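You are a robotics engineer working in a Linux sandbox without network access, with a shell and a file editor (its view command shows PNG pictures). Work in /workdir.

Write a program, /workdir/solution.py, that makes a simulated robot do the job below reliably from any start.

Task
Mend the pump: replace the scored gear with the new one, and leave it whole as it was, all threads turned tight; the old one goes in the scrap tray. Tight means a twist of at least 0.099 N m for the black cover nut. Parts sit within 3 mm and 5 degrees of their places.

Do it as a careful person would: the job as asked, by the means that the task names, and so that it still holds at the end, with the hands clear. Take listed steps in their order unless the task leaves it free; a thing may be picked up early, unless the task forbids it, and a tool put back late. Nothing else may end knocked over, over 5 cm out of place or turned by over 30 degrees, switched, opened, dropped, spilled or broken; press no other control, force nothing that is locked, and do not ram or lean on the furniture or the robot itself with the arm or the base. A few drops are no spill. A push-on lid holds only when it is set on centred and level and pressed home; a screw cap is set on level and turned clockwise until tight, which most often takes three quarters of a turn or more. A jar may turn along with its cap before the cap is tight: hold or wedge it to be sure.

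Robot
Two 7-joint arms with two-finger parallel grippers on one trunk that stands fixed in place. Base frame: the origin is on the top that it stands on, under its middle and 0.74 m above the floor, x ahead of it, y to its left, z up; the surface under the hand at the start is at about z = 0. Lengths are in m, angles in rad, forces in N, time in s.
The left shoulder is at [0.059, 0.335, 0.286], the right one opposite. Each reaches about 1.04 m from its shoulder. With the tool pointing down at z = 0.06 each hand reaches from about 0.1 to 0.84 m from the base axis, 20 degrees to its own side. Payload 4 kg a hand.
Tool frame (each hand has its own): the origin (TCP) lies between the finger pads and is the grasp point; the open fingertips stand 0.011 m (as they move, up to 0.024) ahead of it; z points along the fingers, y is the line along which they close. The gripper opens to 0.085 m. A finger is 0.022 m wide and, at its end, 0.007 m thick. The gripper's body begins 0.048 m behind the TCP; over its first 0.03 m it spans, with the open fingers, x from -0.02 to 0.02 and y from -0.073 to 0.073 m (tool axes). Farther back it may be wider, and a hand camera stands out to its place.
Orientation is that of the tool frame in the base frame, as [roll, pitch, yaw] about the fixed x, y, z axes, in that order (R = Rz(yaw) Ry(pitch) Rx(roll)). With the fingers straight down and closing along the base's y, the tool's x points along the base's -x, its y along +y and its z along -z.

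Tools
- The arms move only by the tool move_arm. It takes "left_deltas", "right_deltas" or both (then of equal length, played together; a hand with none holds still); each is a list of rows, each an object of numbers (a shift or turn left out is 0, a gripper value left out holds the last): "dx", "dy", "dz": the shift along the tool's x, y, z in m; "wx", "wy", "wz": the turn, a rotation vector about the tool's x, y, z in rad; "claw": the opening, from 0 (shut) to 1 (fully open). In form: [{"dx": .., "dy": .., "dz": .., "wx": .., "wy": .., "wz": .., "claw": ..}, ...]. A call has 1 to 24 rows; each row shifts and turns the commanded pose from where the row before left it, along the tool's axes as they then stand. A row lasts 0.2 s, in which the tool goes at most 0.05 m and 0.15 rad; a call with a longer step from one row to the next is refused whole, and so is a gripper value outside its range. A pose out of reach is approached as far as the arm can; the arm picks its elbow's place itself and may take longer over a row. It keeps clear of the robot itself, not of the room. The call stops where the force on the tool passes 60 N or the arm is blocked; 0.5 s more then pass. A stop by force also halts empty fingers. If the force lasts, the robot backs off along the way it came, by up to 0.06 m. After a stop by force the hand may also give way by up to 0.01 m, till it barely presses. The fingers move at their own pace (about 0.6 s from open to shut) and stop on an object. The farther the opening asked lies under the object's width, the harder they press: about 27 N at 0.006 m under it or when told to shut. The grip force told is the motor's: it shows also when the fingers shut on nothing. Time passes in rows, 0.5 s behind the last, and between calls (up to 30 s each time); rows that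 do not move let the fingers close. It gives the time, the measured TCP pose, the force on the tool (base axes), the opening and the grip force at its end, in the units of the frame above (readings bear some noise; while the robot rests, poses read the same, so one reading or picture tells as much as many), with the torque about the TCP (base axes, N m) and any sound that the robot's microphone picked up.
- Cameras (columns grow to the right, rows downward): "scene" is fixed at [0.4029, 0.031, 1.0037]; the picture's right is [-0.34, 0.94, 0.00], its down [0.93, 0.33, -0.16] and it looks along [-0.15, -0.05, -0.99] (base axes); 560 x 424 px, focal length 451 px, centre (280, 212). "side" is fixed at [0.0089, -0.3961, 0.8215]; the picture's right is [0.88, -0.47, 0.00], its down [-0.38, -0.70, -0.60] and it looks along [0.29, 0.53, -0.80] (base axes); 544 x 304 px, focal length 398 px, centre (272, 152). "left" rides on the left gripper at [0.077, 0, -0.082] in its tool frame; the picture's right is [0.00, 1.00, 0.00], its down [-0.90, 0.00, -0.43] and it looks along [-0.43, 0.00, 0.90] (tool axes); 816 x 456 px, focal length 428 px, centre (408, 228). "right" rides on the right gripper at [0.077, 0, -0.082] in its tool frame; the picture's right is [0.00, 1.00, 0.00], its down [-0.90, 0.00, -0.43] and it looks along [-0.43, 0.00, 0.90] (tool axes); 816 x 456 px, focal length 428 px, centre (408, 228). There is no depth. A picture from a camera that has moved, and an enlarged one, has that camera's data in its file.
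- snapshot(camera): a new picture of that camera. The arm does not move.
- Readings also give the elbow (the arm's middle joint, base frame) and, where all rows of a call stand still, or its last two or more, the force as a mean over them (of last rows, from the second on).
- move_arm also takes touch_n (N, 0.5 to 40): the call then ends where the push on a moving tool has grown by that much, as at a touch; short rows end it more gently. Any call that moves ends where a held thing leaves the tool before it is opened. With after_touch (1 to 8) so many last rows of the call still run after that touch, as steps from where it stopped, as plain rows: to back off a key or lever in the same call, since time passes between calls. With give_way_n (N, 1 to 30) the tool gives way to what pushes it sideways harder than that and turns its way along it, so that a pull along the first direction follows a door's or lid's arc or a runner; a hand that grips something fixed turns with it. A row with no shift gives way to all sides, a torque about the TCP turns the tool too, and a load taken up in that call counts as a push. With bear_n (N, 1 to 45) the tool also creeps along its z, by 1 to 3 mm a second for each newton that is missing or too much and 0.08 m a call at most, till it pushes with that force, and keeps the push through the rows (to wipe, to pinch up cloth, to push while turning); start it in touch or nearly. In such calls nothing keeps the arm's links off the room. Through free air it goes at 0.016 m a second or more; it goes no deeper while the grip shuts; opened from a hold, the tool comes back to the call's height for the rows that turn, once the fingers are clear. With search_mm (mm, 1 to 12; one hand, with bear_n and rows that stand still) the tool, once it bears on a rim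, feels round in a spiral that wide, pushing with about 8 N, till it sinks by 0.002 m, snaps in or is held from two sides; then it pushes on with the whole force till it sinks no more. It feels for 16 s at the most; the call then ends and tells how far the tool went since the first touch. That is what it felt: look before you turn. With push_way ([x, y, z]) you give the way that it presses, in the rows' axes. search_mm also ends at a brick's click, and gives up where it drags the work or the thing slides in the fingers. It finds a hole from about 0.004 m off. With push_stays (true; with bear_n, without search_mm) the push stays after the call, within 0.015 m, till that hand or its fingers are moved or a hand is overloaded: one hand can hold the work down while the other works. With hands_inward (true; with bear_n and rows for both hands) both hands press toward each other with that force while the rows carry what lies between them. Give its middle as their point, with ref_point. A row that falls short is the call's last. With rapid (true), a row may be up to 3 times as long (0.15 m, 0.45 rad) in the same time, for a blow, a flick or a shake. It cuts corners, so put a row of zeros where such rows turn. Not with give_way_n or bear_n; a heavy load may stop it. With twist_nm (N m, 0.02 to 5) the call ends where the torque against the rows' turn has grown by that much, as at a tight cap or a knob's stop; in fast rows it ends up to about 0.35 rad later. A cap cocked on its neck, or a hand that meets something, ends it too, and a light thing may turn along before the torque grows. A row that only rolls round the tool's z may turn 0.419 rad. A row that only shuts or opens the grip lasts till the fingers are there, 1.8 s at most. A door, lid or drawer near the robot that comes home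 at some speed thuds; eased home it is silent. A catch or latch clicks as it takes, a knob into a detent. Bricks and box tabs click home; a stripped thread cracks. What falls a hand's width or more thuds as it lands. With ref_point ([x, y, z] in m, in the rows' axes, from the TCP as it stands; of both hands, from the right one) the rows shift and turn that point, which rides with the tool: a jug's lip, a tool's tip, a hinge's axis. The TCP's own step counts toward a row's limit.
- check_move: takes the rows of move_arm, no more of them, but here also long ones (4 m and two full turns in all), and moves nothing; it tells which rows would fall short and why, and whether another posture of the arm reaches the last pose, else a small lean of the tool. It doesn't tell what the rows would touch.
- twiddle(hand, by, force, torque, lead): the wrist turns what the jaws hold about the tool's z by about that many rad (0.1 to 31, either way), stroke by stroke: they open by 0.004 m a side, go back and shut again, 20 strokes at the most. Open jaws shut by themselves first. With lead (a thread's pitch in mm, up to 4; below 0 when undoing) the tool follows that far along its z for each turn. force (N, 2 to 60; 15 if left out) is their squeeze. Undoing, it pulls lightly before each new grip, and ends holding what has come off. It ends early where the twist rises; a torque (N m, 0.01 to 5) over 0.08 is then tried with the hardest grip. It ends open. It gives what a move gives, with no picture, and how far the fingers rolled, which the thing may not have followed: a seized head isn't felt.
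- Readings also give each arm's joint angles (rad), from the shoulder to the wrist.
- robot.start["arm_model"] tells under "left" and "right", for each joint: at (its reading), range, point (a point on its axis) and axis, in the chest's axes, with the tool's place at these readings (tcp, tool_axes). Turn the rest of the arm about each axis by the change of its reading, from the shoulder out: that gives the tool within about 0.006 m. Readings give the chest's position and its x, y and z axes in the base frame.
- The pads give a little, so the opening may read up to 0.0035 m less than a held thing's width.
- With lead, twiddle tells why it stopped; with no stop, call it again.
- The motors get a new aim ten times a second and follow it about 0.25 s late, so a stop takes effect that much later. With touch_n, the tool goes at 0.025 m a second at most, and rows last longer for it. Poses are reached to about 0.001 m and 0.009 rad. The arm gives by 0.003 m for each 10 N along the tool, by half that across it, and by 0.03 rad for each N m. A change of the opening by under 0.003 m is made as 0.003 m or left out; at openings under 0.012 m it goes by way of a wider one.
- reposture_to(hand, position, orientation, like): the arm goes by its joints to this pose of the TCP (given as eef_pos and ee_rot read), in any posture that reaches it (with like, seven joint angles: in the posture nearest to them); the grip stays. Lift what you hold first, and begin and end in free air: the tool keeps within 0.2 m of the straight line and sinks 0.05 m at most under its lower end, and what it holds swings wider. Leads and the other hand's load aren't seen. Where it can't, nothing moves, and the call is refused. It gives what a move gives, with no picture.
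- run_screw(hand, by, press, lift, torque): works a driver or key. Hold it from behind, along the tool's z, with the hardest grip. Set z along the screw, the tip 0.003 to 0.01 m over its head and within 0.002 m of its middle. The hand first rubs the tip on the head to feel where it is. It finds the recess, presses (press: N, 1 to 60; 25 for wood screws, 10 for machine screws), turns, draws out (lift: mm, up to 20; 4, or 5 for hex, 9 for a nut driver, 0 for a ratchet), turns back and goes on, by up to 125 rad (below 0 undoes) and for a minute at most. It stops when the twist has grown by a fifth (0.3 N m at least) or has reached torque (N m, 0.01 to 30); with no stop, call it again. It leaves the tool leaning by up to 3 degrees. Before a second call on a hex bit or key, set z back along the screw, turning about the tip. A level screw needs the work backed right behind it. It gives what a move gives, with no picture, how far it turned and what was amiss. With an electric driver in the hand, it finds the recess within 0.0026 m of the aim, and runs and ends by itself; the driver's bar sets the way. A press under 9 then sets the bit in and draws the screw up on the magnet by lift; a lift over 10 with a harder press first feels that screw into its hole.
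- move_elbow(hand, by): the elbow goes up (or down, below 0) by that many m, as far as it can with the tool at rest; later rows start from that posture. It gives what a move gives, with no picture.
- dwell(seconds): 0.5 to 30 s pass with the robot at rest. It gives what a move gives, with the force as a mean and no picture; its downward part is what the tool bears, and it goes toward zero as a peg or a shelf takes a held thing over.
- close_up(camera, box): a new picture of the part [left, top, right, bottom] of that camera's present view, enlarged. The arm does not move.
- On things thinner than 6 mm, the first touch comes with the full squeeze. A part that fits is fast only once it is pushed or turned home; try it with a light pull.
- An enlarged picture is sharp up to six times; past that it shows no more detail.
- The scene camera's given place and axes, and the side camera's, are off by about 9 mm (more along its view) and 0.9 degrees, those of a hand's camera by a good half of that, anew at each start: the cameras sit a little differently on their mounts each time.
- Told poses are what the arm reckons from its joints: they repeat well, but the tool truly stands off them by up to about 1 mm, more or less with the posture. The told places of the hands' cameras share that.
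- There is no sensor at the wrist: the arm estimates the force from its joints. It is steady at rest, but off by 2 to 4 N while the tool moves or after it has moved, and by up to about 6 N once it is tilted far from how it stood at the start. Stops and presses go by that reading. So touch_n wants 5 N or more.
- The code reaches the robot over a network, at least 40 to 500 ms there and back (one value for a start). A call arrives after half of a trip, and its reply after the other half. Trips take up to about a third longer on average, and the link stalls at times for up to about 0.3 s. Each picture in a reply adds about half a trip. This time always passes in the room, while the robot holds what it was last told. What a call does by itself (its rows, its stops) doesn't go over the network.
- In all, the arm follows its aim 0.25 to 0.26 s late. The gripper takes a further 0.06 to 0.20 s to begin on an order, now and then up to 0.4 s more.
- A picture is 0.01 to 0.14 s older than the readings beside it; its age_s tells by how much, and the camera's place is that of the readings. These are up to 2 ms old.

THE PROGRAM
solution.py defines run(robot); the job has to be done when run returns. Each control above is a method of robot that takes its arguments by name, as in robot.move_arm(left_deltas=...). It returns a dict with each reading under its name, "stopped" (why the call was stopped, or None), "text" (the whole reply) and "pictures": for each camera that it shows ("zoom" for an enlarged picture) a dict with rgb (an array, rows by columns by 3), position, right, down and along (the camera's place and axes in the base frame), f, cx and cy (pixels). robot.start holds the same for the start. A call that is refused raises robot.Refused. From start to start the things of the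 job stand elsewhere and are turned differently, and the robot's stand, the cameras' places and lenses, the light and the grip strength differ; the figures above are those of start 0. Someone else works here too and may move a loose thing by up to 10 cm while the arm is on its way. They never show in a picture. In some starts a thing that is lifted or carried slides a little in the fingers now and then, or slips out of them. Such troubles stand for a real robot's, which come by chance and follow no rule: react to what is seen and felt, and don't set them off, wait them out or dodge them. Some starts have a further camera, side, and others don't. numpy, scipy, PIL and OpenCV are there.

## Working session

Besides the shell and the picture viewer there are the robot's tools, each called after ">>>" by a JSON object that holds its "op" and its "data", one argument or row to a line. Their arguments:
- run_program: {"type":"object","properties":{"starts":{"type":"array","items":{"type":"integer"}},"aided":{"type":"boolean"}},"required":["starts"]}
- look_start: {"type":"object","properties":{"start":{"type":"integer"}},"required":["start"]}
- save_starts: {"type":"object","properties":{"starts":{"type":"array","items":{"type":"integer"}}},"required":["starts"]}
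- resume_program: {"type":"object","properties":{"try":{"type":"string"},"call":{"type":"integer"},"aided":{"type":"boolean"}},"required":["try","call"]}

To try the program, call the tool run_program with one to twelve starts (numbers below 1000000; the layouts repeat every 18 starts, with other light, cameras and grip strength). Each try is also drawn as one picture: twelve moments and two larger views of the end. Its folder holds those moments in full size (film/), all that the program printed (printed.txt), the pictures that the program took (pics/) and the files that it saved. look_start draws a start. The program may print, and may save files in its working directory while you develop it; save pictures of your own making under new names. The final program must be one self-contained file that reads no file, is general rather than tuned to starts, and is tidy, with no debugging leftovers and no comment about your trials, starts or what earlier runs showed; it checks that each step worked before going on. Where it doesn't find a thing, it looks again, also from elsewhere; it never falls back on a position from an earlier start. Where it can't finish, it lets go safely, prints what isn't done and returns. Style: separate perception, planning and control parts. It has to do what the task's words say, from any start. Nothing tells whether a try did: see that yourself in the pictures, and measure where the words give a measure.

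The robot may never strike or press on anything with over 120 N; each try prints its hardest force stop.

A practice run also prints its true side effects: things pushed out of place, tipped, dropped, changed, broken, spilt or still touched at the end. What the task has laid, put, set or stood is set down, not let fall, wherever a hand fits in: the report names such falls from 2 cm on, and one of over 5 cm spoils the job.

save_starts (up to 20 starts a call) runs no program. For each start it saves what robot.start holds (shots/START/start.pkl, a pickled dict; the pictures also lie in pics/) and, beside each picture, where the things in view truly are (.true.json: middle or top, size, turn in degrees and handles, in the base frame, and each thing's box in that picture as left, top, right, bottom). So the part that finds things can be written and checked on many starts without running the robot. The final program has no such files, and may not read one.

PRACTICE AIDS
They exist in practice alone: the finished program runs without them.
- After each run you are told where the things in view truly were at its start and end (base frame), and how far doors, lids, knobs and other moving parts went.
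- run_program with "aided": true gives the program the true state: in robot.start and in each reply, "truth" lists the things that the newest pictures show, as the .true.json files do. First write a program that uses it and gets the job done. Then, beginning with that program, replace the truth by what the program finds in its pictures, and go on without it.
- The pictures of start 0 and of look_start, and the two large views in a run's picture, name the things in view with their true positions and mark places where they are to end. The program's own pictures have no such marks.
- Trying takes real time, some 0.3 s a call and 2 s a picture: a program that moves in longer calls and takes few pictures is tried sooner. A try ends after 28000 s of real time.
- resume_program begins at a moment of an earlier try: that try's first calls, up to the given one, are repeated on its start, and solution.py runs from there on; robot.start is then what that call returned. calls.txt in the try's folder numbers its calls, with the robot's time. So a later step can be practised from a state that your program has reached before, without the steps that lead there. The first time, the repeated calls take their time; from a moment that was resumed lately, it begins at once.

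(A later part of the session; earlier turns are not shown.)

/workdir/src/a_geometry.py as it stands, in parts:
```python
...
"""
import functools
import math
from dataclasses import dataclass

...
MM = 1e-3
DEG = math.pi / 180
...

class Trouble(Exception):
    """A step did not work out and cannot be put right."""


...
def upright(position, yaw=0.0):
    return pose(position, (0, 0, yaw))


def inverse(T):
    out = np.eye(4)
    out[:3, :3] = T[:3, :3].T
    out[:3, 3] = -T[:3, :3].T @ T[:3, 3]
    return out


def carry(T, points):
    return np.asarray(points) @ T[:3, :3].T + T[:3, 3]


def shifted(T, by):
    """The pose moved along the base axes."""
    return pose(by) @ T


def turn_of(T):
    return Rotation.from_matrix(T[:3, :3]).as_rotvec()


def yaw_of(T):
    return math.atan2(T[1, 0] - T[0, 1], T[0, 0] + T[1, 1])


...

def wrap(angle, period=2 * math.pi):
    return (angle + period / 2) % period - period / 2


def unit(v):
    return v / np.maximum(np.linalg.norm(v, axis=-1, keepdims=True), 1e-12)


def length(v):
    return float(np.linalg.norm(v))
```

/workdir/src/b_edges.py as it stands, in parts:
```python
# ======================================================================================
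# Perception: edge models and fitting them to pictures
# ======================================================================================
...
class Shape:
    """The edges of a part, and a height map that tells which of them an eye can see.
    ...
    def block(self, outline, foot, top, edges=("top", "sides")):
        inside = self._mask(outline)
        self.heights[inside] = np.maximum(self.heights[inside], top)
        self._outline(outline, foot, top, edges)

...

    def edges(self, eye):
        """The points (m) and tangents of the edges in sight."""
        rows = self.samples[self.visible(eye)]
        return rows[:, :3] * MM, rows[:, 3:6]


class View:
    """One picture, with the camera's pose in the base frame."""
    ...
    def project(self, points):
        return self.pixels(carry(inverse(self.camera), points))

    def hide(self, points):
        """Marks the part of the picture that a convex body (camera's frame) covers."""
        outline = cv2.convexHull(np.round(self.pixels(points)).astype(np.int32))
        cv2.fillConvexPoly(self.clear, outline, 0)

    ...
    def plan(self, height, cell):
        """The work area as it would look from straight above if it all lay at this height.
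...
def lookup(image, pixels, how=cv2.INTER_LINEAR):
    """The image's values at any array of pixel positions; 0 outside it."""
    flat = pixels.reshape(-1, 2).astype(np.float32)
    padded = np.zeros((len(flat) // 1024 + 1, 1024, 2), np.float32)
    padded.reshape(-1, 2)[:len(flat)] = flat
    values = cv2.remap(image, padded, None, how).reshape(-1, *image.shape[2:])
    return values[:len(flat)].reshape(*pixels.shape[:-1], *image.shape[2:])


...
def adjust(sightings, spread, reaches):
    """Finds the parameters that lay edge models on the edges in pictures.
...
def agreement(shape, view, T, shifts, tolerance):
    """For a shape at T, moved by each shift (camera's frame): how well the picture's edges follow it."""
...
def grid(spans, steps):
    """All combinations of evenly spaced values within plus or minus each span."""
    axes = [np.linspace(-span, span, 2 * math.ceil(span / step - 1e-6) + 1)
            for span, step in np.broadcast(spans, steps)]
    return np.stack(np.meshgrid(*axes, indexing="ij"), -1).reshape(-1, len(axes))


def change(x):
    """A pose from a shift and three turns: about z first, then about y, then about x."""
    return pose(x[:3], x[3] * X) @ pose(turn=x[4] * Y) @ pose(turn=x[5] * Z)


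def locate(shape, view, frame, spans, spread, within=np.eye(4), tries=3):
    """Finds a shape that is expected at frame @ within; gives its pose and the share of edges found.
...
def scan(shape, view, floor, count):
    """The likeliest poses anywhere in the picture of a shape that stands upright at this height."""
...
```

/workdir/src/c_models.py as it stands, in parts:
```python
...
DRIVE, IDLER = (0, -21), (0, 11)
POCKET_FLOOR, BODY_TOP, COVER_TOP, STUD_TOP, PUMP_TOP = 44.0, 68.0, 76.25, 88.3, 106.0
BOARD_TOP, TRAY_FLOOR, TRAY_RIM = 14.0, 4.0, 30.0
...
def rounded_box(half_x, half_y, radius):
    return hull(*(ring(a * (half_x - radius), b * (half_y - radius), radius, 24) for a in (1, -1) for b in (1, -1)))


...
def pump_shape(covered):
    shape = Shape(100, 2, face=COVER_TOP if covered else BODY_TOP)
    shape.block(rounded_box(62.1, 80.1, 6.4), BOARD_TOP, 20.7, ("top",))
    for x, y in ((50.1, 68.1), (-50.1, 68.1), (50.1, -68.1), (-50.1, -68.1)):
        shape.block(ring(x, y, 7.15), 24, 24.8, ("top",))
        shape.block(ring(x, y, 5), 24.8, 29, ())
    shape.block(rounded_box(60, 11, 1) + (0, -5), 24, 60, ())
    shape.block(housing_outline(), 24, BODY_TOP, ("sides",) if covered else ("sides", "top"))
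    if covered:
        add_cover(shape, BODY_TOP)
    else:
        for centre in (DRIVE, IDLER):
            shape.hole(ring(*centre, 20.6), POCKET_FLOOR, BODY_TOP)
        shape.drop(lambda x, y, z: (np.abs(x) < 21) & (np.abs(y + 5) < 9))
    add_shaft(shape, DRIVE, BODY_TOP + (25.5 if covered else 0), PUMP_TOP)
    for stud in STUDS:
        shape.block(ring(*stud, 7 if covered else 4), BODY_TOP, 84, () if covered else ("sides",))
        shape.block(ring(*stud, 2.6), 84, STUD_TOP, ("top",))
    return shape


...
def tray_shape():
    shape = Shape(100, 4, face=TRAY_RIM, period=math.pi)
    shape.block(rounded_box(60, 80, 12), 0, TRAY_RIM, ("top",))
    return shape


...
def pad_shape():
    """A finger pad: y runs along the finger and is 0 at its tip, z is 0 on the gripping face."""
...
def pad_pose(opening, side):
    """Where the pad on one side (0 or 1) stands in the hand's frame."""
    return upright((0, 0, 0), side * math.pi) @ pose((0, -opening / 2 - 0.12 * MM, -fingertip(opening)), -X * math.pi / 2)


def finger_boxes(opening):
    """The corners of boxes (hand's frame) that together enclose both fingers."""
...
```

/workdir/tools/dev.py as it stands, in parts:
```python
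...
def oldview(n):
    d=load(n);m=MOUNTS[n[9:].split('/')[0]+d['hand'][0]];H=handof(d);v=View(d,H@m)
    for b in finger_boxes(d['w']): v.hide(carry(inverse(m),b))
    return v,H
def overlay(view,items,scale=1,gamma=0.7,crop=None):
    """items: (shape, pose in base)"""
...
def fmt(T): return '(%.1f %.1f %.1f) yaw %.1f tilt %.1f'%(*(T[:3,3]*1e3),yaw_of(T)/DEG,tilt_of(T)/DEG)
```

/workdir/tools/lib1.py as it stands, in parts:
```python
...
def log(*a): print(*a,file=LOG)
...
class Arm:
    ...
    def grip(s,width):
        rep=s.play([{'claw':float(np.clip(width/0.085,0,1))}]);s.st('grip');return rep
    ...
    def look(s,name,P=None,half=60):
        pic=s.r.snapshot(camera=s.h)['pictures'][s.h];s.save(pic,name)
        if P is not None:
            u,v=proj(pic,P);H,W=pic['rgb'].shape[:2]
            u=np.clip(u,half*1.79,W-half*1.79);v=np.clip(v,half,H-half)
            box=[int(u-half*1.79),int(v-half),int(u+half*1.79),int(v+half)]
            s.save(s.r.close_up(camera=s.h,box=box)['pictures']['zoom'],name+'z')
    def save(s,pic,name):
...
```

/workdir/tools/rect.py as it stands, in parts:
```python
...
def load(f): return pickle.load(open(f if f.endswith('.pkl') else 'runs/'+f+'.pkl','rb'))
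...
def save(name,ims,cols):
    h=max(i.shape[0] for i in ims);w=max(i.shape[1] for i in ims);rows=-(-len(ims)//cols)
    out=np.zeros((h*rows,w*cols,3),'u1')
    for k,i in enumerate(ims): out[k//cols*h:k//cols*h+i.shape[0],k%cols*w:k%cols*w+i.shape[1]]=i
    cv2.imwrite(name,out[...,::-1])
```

```bash
cd /workdir; python - <<'EOF'
import re
s=open('src/a_geometry.py').read()
s=s.replace('''class Trouble(Exception):
    """A step did not work out and cannot be put right."""
''','''class Setback(Exception):
    """A step did not work out; it may be tried again."""


class Trouble(Exception):
    """A step did not work out and cannot be put right."""
''')
s=s.replace('''def wrap(''','''def apart(A, B):
    """The distance and the angle between two poses."""
    between = inverse(A) @ B
    return length(between[:3, 3]), length(turn_of(between))


def blend(A, B, share):
    between = inverse(A) @ B
    return A @ pose(share * between[:3, 3], share * turn_of(between))


def wrap(''')
open('src/a_geometry.py','w').write(s.rstrip()+'\n')
s=open('src/b_edges.py').read()
s=s.replace('''    def edges(self, eye):''','''    def box(self, margin=0.0):
        """The corners (m) of a box round the shape."""
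        low, high = self.samples[:, :3].min(0) * MM - margin, self.samples[:, :3].max(0) * MM + margin
        return np.array(list(itertools.product(*zip(low, high))))

    def edges(self, eye):''')
open('src/b_edges.py','w').write(s.rstrip()+'\n')
s=open('src/a_geometry.py').read().replace('import functools\n','import functools\nimport itertools\n');open('src/a_geometry.py','w').write(s)
s=open('src/c_models.py').read()
s=s.replace('''POCKET_FLOOR, BODY_TOP, COVER_TOP, STUD_TOP, PUMP_TOP = 44.0, 68.0, 76.25, 88.3, 106.0''','''POCKET_FLOOR, BODY_TOP, COVER_TOP, THREAD_TOP, STUD_TOP, PUMP_TOP = 44.0, 68.0, 76.25, 83.85, 88.3, 106.0''')
s=s.replace("BODY_TOP, 84, ()","BODY_TOP, THREAD_TOP, ()").replace("2.6), 84, STUD_TOP","2.6), THREAD_TOP, STUD_TOP")
open('src/c_models.py','w').write(s.rstrip()+'\n')
EOF
cat > src/d_seeing.py <<'EOF'


# ======================================================================================
# Perception: cameras, things and the bench
# ======================================================================================

FIXED = 1e-6


class Camera:
    """The camera on one hand. It learns how it sits there by looking at the finger pads."""

    def __init__(self, arm, picture):
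        self.arm = arm
        told = np.eye(4)
        told[:3] = np.column_stack([picture[key] for key in ("right", "down", "along", "position")])
        self.told_mount = self.mount = inverse(arm.pose) @ told
        self.whole = View(picture, told)

    def view(self, points=None, subject=None):
        """A new picture, enlarged to these points if given. What the hand covers is hidden, but for the subject."""
        arm = self.arm
        if points is None:
            picture = arm.call("snapshot", camera=arm.name)["pictures"][arm.name]
        else:
            picture = arm.call("close_up", camera=arm.name, box=self._window(points))["pictures"]["zoom"]
        view = View(picture, arm.pose @ self.mount)
        for box in finger_boxes(arm.opening):
            view.hide(carry(inverse(self.mount), box))
        if arm.load not in (None, subject):
            view.hide(carry(inverse(self.mount) @ arm.load.place, arm.load.outline(2 * MM)))
        return view

    def _window(self, points):
        pixels = self.whole.pixels(carry(inverse(self.arm.pose @ self.mount), points))
        full = np.array(self.whole.clear.shape[::-1])
        low, high = np.clip(pixels.min(0), 0, full), np.clip(pixels.max(0), 0, full)
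        size = full * np.clip(((high - low) / full).max(), 0.2, 1)
        corner = np.clip((low + high - size) / 2, 0, full - size)
        return [int(round(value)) for value in (*corner, *(corner + size))]

    def find_pads(self):
        """Sets the mount roughly, from one picture of the open fingers."""
        view, hand = self.view(), inverse(self.told_mount)
        shifts = grid((0.010, 0.010, 0.016), (0.001, 0.001, 0.002))
        score = sum(agreement(pad_shape(), view, hand @ pad_pose(self.arm.opening, side), shifts, 0.6 * MM)
                    for side in (0, 1))
        self.mount = inverse(shifted(hand, shifts[score.argmax()]))

    def view_pads(self, sides):
        """An enlarged picture of these pads, as fit_mount takes it."""
        opening = self.arm.opening
        corners = [carry(self.arm.pose @ pad_pose(opening, side), pad_shape().box(3 * MM)) for side in sides]
        return self.view(np.concatenate(corners)), opening, sides

    def fit_mount(self, pictures):
        """Sets the mount finely; tells whether the pads were seen well."""
        hand = inverse(self.mount)
        sightings = [(pad_shape(), view, lambda x, k=k, opening=opening, side=side:
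                      hand @ change(x) @ pad_pose(opening + x[6 + k], side))
                     for k, (view, opening, sides) in enumerate(pictures) for side in sides]
        spread = [4 * MM] * 3 + [0.008] * 3 + [0.1 * MM] * len(pictures)
        x, supports = adjust(sightings, spread, np.array([1.5, 1, 0.5, 0.3, 0.2]) * MM)
        self.mount = inverse(hand @ change(x))
        return min(supports) > 0.5


class Thing:
    """Something that the job deals with. It goes along with its host: another thing, a hand or none.

    It counts as seen when `enough` of its edges are found. Parts that are handled have a `grip`.
    """

    def __init__(self, name, shape, enough, grip=None):
        self.name, self.shape, self.enough, self.grip = name, shape, enough, grip
        self.host, self.place = None, np.eye(4)

    @property
    def pose(self):
        return self.place if self.host is None else self.host.pose @ self.place

    def put(self, T, host=None):
        self.host, self.place = host, T if host is None else inverse(host.pose) @ T

    def outline(self, margin):
        """Points (own frame) whose hull encloses the thing with a margin."""
        points = self.shape.samples[:, :3] * MM
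        return points + margin * unit(points - points.mean(0))

    def corners(self, margin):
        return carry(self.pose, self.shape.box(margin))


def fit_standing(shape, view, expected, reach, turn):
    """Finds a shape that stands upright within `reach` and `turn` of a pose; gives its pose and support.

    Only a large shape tells its own height well enough; a small one is taken to stand as high as expected.
    """
    face = pose((0, 0, shape.face * MM))
    rise, tilt = (1 * MM, 0.004) if shape.radius > 80 else (FIXED, FIXED)
    spans = (reach, reach, 0, 0, 0, min(turn, shape.period / 2))
    found, support = locate(shape, view, expected @ face, spans, (0, 0, rise, tilt, tilt, 0), inverse(face))
    return upright((found @ face)[:3, 3], yaw_of(found)) @ inverse(face), support


def fit_held(part, view, hand, slack):
    """Finds a part that may have slid and swung between the pads, by `slack` times a little."""
    between = inverse(part.place)
    pivot = upright(np.add(part.grip.tips, (0, 0, 6 * MM)), yaw_of(between))
    spin = part.shape.period / 2 if part.grip.round else 0
    spans = (3 * MM * slack, 0, 3 * MM * slack, 0, 8 * DEG * slack, spin)
    return locate(part.shape, view, hand @ part.place @ pivot, spans, (0, 1 * MM, 0, FIXED, 0, 0.02), inverse(pivot))


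def height_over(seat, found, view):
    """How far above its seat a part is that must be on the seat's axis and seems to be at `found`."""
    eye = view.camera[:3, 3]
    ray = found[:3, 3] - eye
    share = (seat[:2, 3] - eye[:2]) @ ray[:2] / (ray[:2] @ ray[:2])
    return eye[2] + share * ray[2] - seat[2, 3]


def tints(colours):
    """Colours without their brightness."""
    logs = np.log(colours + 8)
    return logs - logs.mean(-1, keepdims=True)


def is_red(view, tray):
    floor = carry(tray, np.pad(grid((0.04, 0.05), 0.01), ((0, 0), (0, 1))))
    pixels = view.project(floor)
    return np.mean(tints(lookup(view.rgb, pixels))[:, 0] > 0.3) > 0.3


class Bench:
    """A map of where the green mat is bare."""

    CELL = 3 * MM

    def __init__(self):
        self.bare = self.places = self.mat = None

    def update(self, view):
        image, clear, self.places = view.plan(0, self.CELL)
        tint = tints(image)
        if self.bare is None:
            self.bare = np.zeros(clear.shape, bool)
            self.mat = np.median(tint[clear & (tint.argmax(2) == 1)], 0)
        matches = np.linalg.norm(tint - self.mat, axis=2) < 0.65 * length(self.mat)
        self.bare[clear] = cv2.medianBlur(matches.astype(np.uint8), 3)[clear] > 0

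    def room(self, outline):
        """For every cell: how much bare mat would lie round this outline (m) if it were put there."""
        cells = np.round(outline[:, :2] / self.CELL).astype(np.int32)
        half = np.abs(cells).max()
        footprint = np.zeros((2 * half + 1,) * 2, np.uint8)
        cv2.fillConvexPoly(footprint, cv2.convexHull(cells + half), 1)
        distance = cv2.distanceTransform(np.pad(self.bare, 1).astype(np.uint8), cv2.DIST_L2, 5)[1:-1, 1:-1]
        return cv2.erode(distance, footprint) * self.CELL
EOF
cat > tools/t9.py <<'EOF'
exec(open('tools/dev.py').read())
ims=[]
for s in (0,1,2,8,9,4,5,6,7,10,11,15):
    v,H=oldview(f'013_start{s}/lsurvey');b=Bench();b.update(v)
    im,cl,pl=v.plan(0,b.CELL);im=im.astype('u1');im[b.bare]=im[b.bare]//2+(0,120,120);im[~cl]//=3
    ims.append(im.transpose(1,0,2))
    c=scan(tray_shape(),v,0,4);r=[fit_standing(tray_shape(),v,T,.01,5*DEG) for T in c]
    print(s,b.mat,' | '.join(fmt(T)[:-9]+' s%.2f %d'%(u,is_red(v,T)) for T,u in r))
save('view/a.png',ims,4)
EOF
python tools/t9.py
```

```text
0 [-0.074  0.151 -0.077] (292.7 53.5 -0.2) yaw 1.5 s0.64 0 | (251.5 230.6 -0.0) yaw -0.0 s0.45 1 | (341.0 -167.2 -0.4) yaw 100.7 s0.85 1 | (337.8 230.6 -0.1) yaw -180.0 s0.41 1
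1 [-0.104  0.155 -0.05 ] (296.7 53.8 -0.1) yaw 1.5 s0.68 0 | (348.6 -149.1 -0.4) yaw 92.9 s0.87 1 | (303.8 230.3 -0.1) yaw 179.8 s0.21 0 | (434.5 1.5 0.0) yaw -179.9 s0.36 0
2 [-0.123  0.147 -0.022] (294.7 52.8 -0.3) yaw -0.1 s0.76 0 | (252.6 230.6 -0.0) yaw -0.1 s0.45 0 | (351.2 -156.5 0.7) yaw 74.4 s0.88 1 | (338.7 230.2 -0.0) yaw 179.8 s0.40 0
8 [-0.133  0.14  -0.005] (294.0 53.0 0.0) yaw 0.1 s0.57 0 | (254.2 230.6 0.0) yaw 0.1 s0.45 0 | (307.2 -181.6 -0.0) yaw 126.5 s0.85 1 | (340.6 230.6 -0.0) yaw -0.1 s0.34 0
9 [-0.079  0.151 -0.071] (311.3 -156.7 -0.1) yaw 96.6 s0.52 1 | (292.1 50.0 -0.5) yaw -0.2 s0.72 0 | (294.5 227.1 0.0) yaw 2.2 s0.21 1 | (429.1 77.7 0.1) yaw 2.1 s0.27 0
4 [-0.116  0.14  -0.024] (294.9 -245.1 -0.2) yaw 62.5 s0.67 1 | (294.9 -18.9 -0.4) yaw 0.1 s0.75 0 | (300.9 162.2 -0.0) yaw 0.1 s0.19 0 | (383.7 370.4 0.0) yaw 0.1 s0.55 0
5 [-0.119  0.154 -0.033] (258.1 -311.1 -0.5) yaw 63.2 s0.71 1 | (265.9 93.8 0.0) yaw -0.0 s0.45 0 | (216.7 -87.9 -0.4) yaw -0.1 s0.67 0 | (178.1 106.4 -0.0) yaw 0.2 s0.42 0
6 [-0.127  0.151 -0.024] (277.0 -211.7 -0.4) yaw 96.2 s0.93 1 | (295.4 -18.7 -0.5) yaw -0.1 s0.76 0 | (253.2 174.1 0.0) yaw -0.2 s0.45 0 | (339.0 161.1 -0.0) yaw -180.0 s0.41 0
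7 [-0.073  0.133 -0.058] (245.4 -275.6 0.2) yaw 93.4 s0.95 1 | (271.6 92.2 0.0) yaw 0.1 s0.46 0 | (224.4 -87.1 -0.2) yaw -2.1 s0.53 0 | (186.0 109.3 -0.0) yaw 0.1 s0.45 0
10 [-0.146  0.159 -0.012] (313.3 -231.9 0.7) yaw 97.5 s0.85 1 | (292.6 -18.1 -0.1) yaw 1.3 s0.56 0 | (246.4 154.9 0.0) yaw 5.1 s0.47 0 | (332.1 162.4 -0.0) yaw 5.0 s0.43 0
11 [-0.126  0.148 -0.022] (278.1 -313.4 0.0) yaw 123.7 s1.00 1 | (224.0 -88.3 -0.1) yaw 1.8 s0.62 0 | (270.9 92.3 -0.0) yaw -0.1 s0.44 0 | (184.5 105.5 -0.0) yaw -0.0 s0.47 0
15 [-0.099  0.151 -0.052] (245.0 -277.7 0.0) yaw 98.2 s0.67 1 | (271.3 93.4 -0.0) yaw -0.1 s0.44 0 | (224.0 -89.2 -0.2) yaw -2.0 s0.56 0 | (186.4 93.7 -0.0) yaw 0.3 s0.39 0
```

View /workdir/view/a.png

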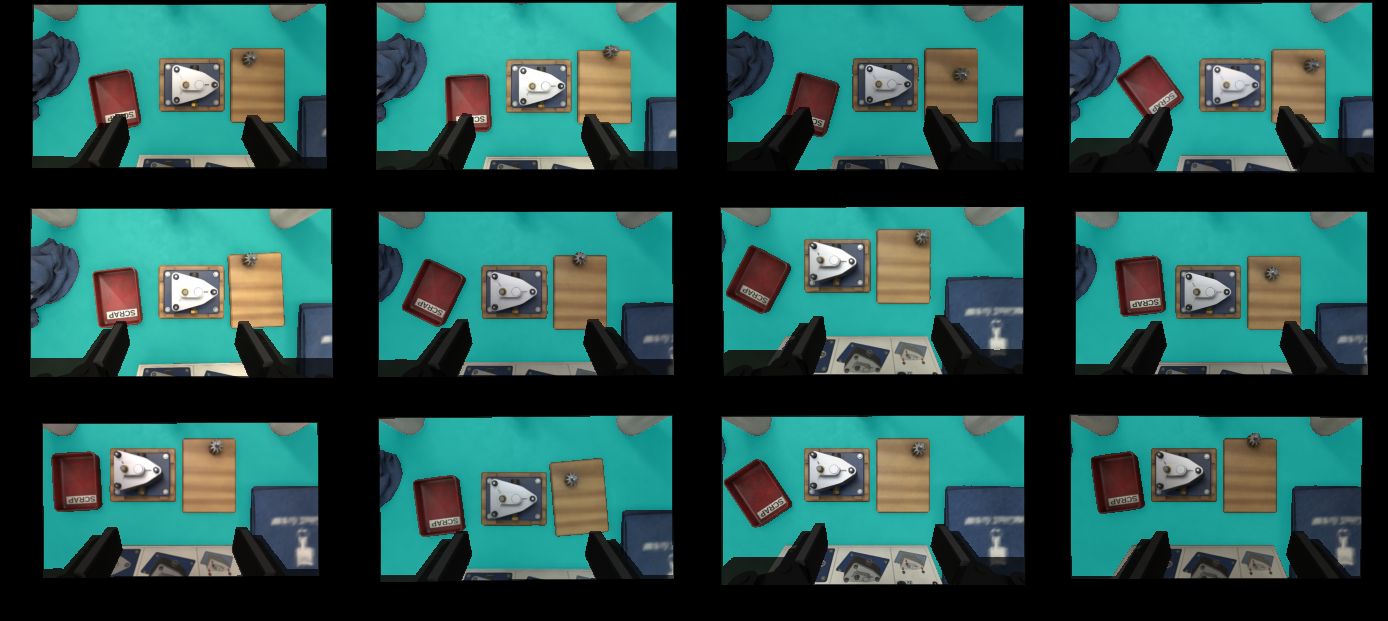

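```bash
cd /workdir; python - <<'EOF'
s=open('src/d_seeing.py').read()
s=s.replace('''    pixels = view.project(floor)
    return np.mean(tints(lookup(view.rgb, pixels))[:, 0] > 0.3) > 0.3''','''    red, green, _ = tints(lookup(view.rgb, view.project(floor))).T
    return np.mean(red - green > 0.6) > 0.3''')
open('src/d_seeing.py','w').write(s)
EOF
cat > tools/t10.py <<'EOF'
exec(open('tools/dev.py').read())
V=[]
for s in (0,1,2,8,9,4,5,6,7,10,11,15):
    v,H=oldview(f'013_start{s}/lsurvey')
    c=[T for T in scan(tray_shape(),v,0,4) if is_red(v,T)];T=fit_standing(tray_shape(),v,c[0],.01,5*DEG)[0];V.append((v,T))
    t=tints(lookup(v.rgb,v.project(carry(T,np.pad(grid((0.04, 0.05), 0.01), ((0, 0), (0, 1)))))));print(s,len(c),np.median(t[:,0]-t[:,1]).round(2),end='; ')
print()
for hx,hy,r in ((60,80,12),(60,80,8),(59,79,8),(61,81,8),(60,80,10),(58,78,8),(60,80,6)):
    sh=Shape(100,4,face=30,period=math.pi);sh.block(rounded_box(hx,hy,r),0,30,("top",))
    print(hx,hy,r,np.array([fit_standing(sh,v,T,.003,2*DEG)[1] for v,T in V]).round(2))
save('view/a.png',[overlay(v,[(tray_shape(),T)],3,crop=(600,600)) for v,T in (V[4],V[6])],2)
EOF
python tools/t10.py
```

```text
0 1 0.69; 1 1 0.63; 2 1 0.67; 8 1 0.68; 9 1 0.64; 4 1 0.72; 5 1 0.72; 6 1 0.62; 7 1 0.78; 10 1 0.66; 11 1 0.77; 15 1 0.76; 
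60 80 12 [0.67 0.87 1.   0.86 0.75 0.87 0.77 0.99 0.96 0.89 1.   0.92]
60 80 8 [0.58 0.87 0.92 0.84 0.68 0.9  0.74 0.93 0.88 0.84 0.91 0.82]
59 79 8 [0.95 0.94 0.95 0.96 0.96 0.96 0.91 0.97 0.93 0.97 0.98 0.9 ]
61 81 8 [0.77 0.89 0.88 0.85 0.83 0.63 0.78 0.62 0.64 0.63 0.77 0.73]
60 80 10 [0.56 0.87 0.94 0.84 0.69 0.88 0.76 0.99 0.9  0.86 0.97 0.88]
58 78 8 [1.   0.88 1.   0.91 0.94 0.93 0.83 0.92 0.92 0.95 0.89 0.89]
60 80 6 [0.56 0.84 0.92 0.84 0.66 0.84 0.69 0.9  0.88 0.84 0.91 0.82]
```

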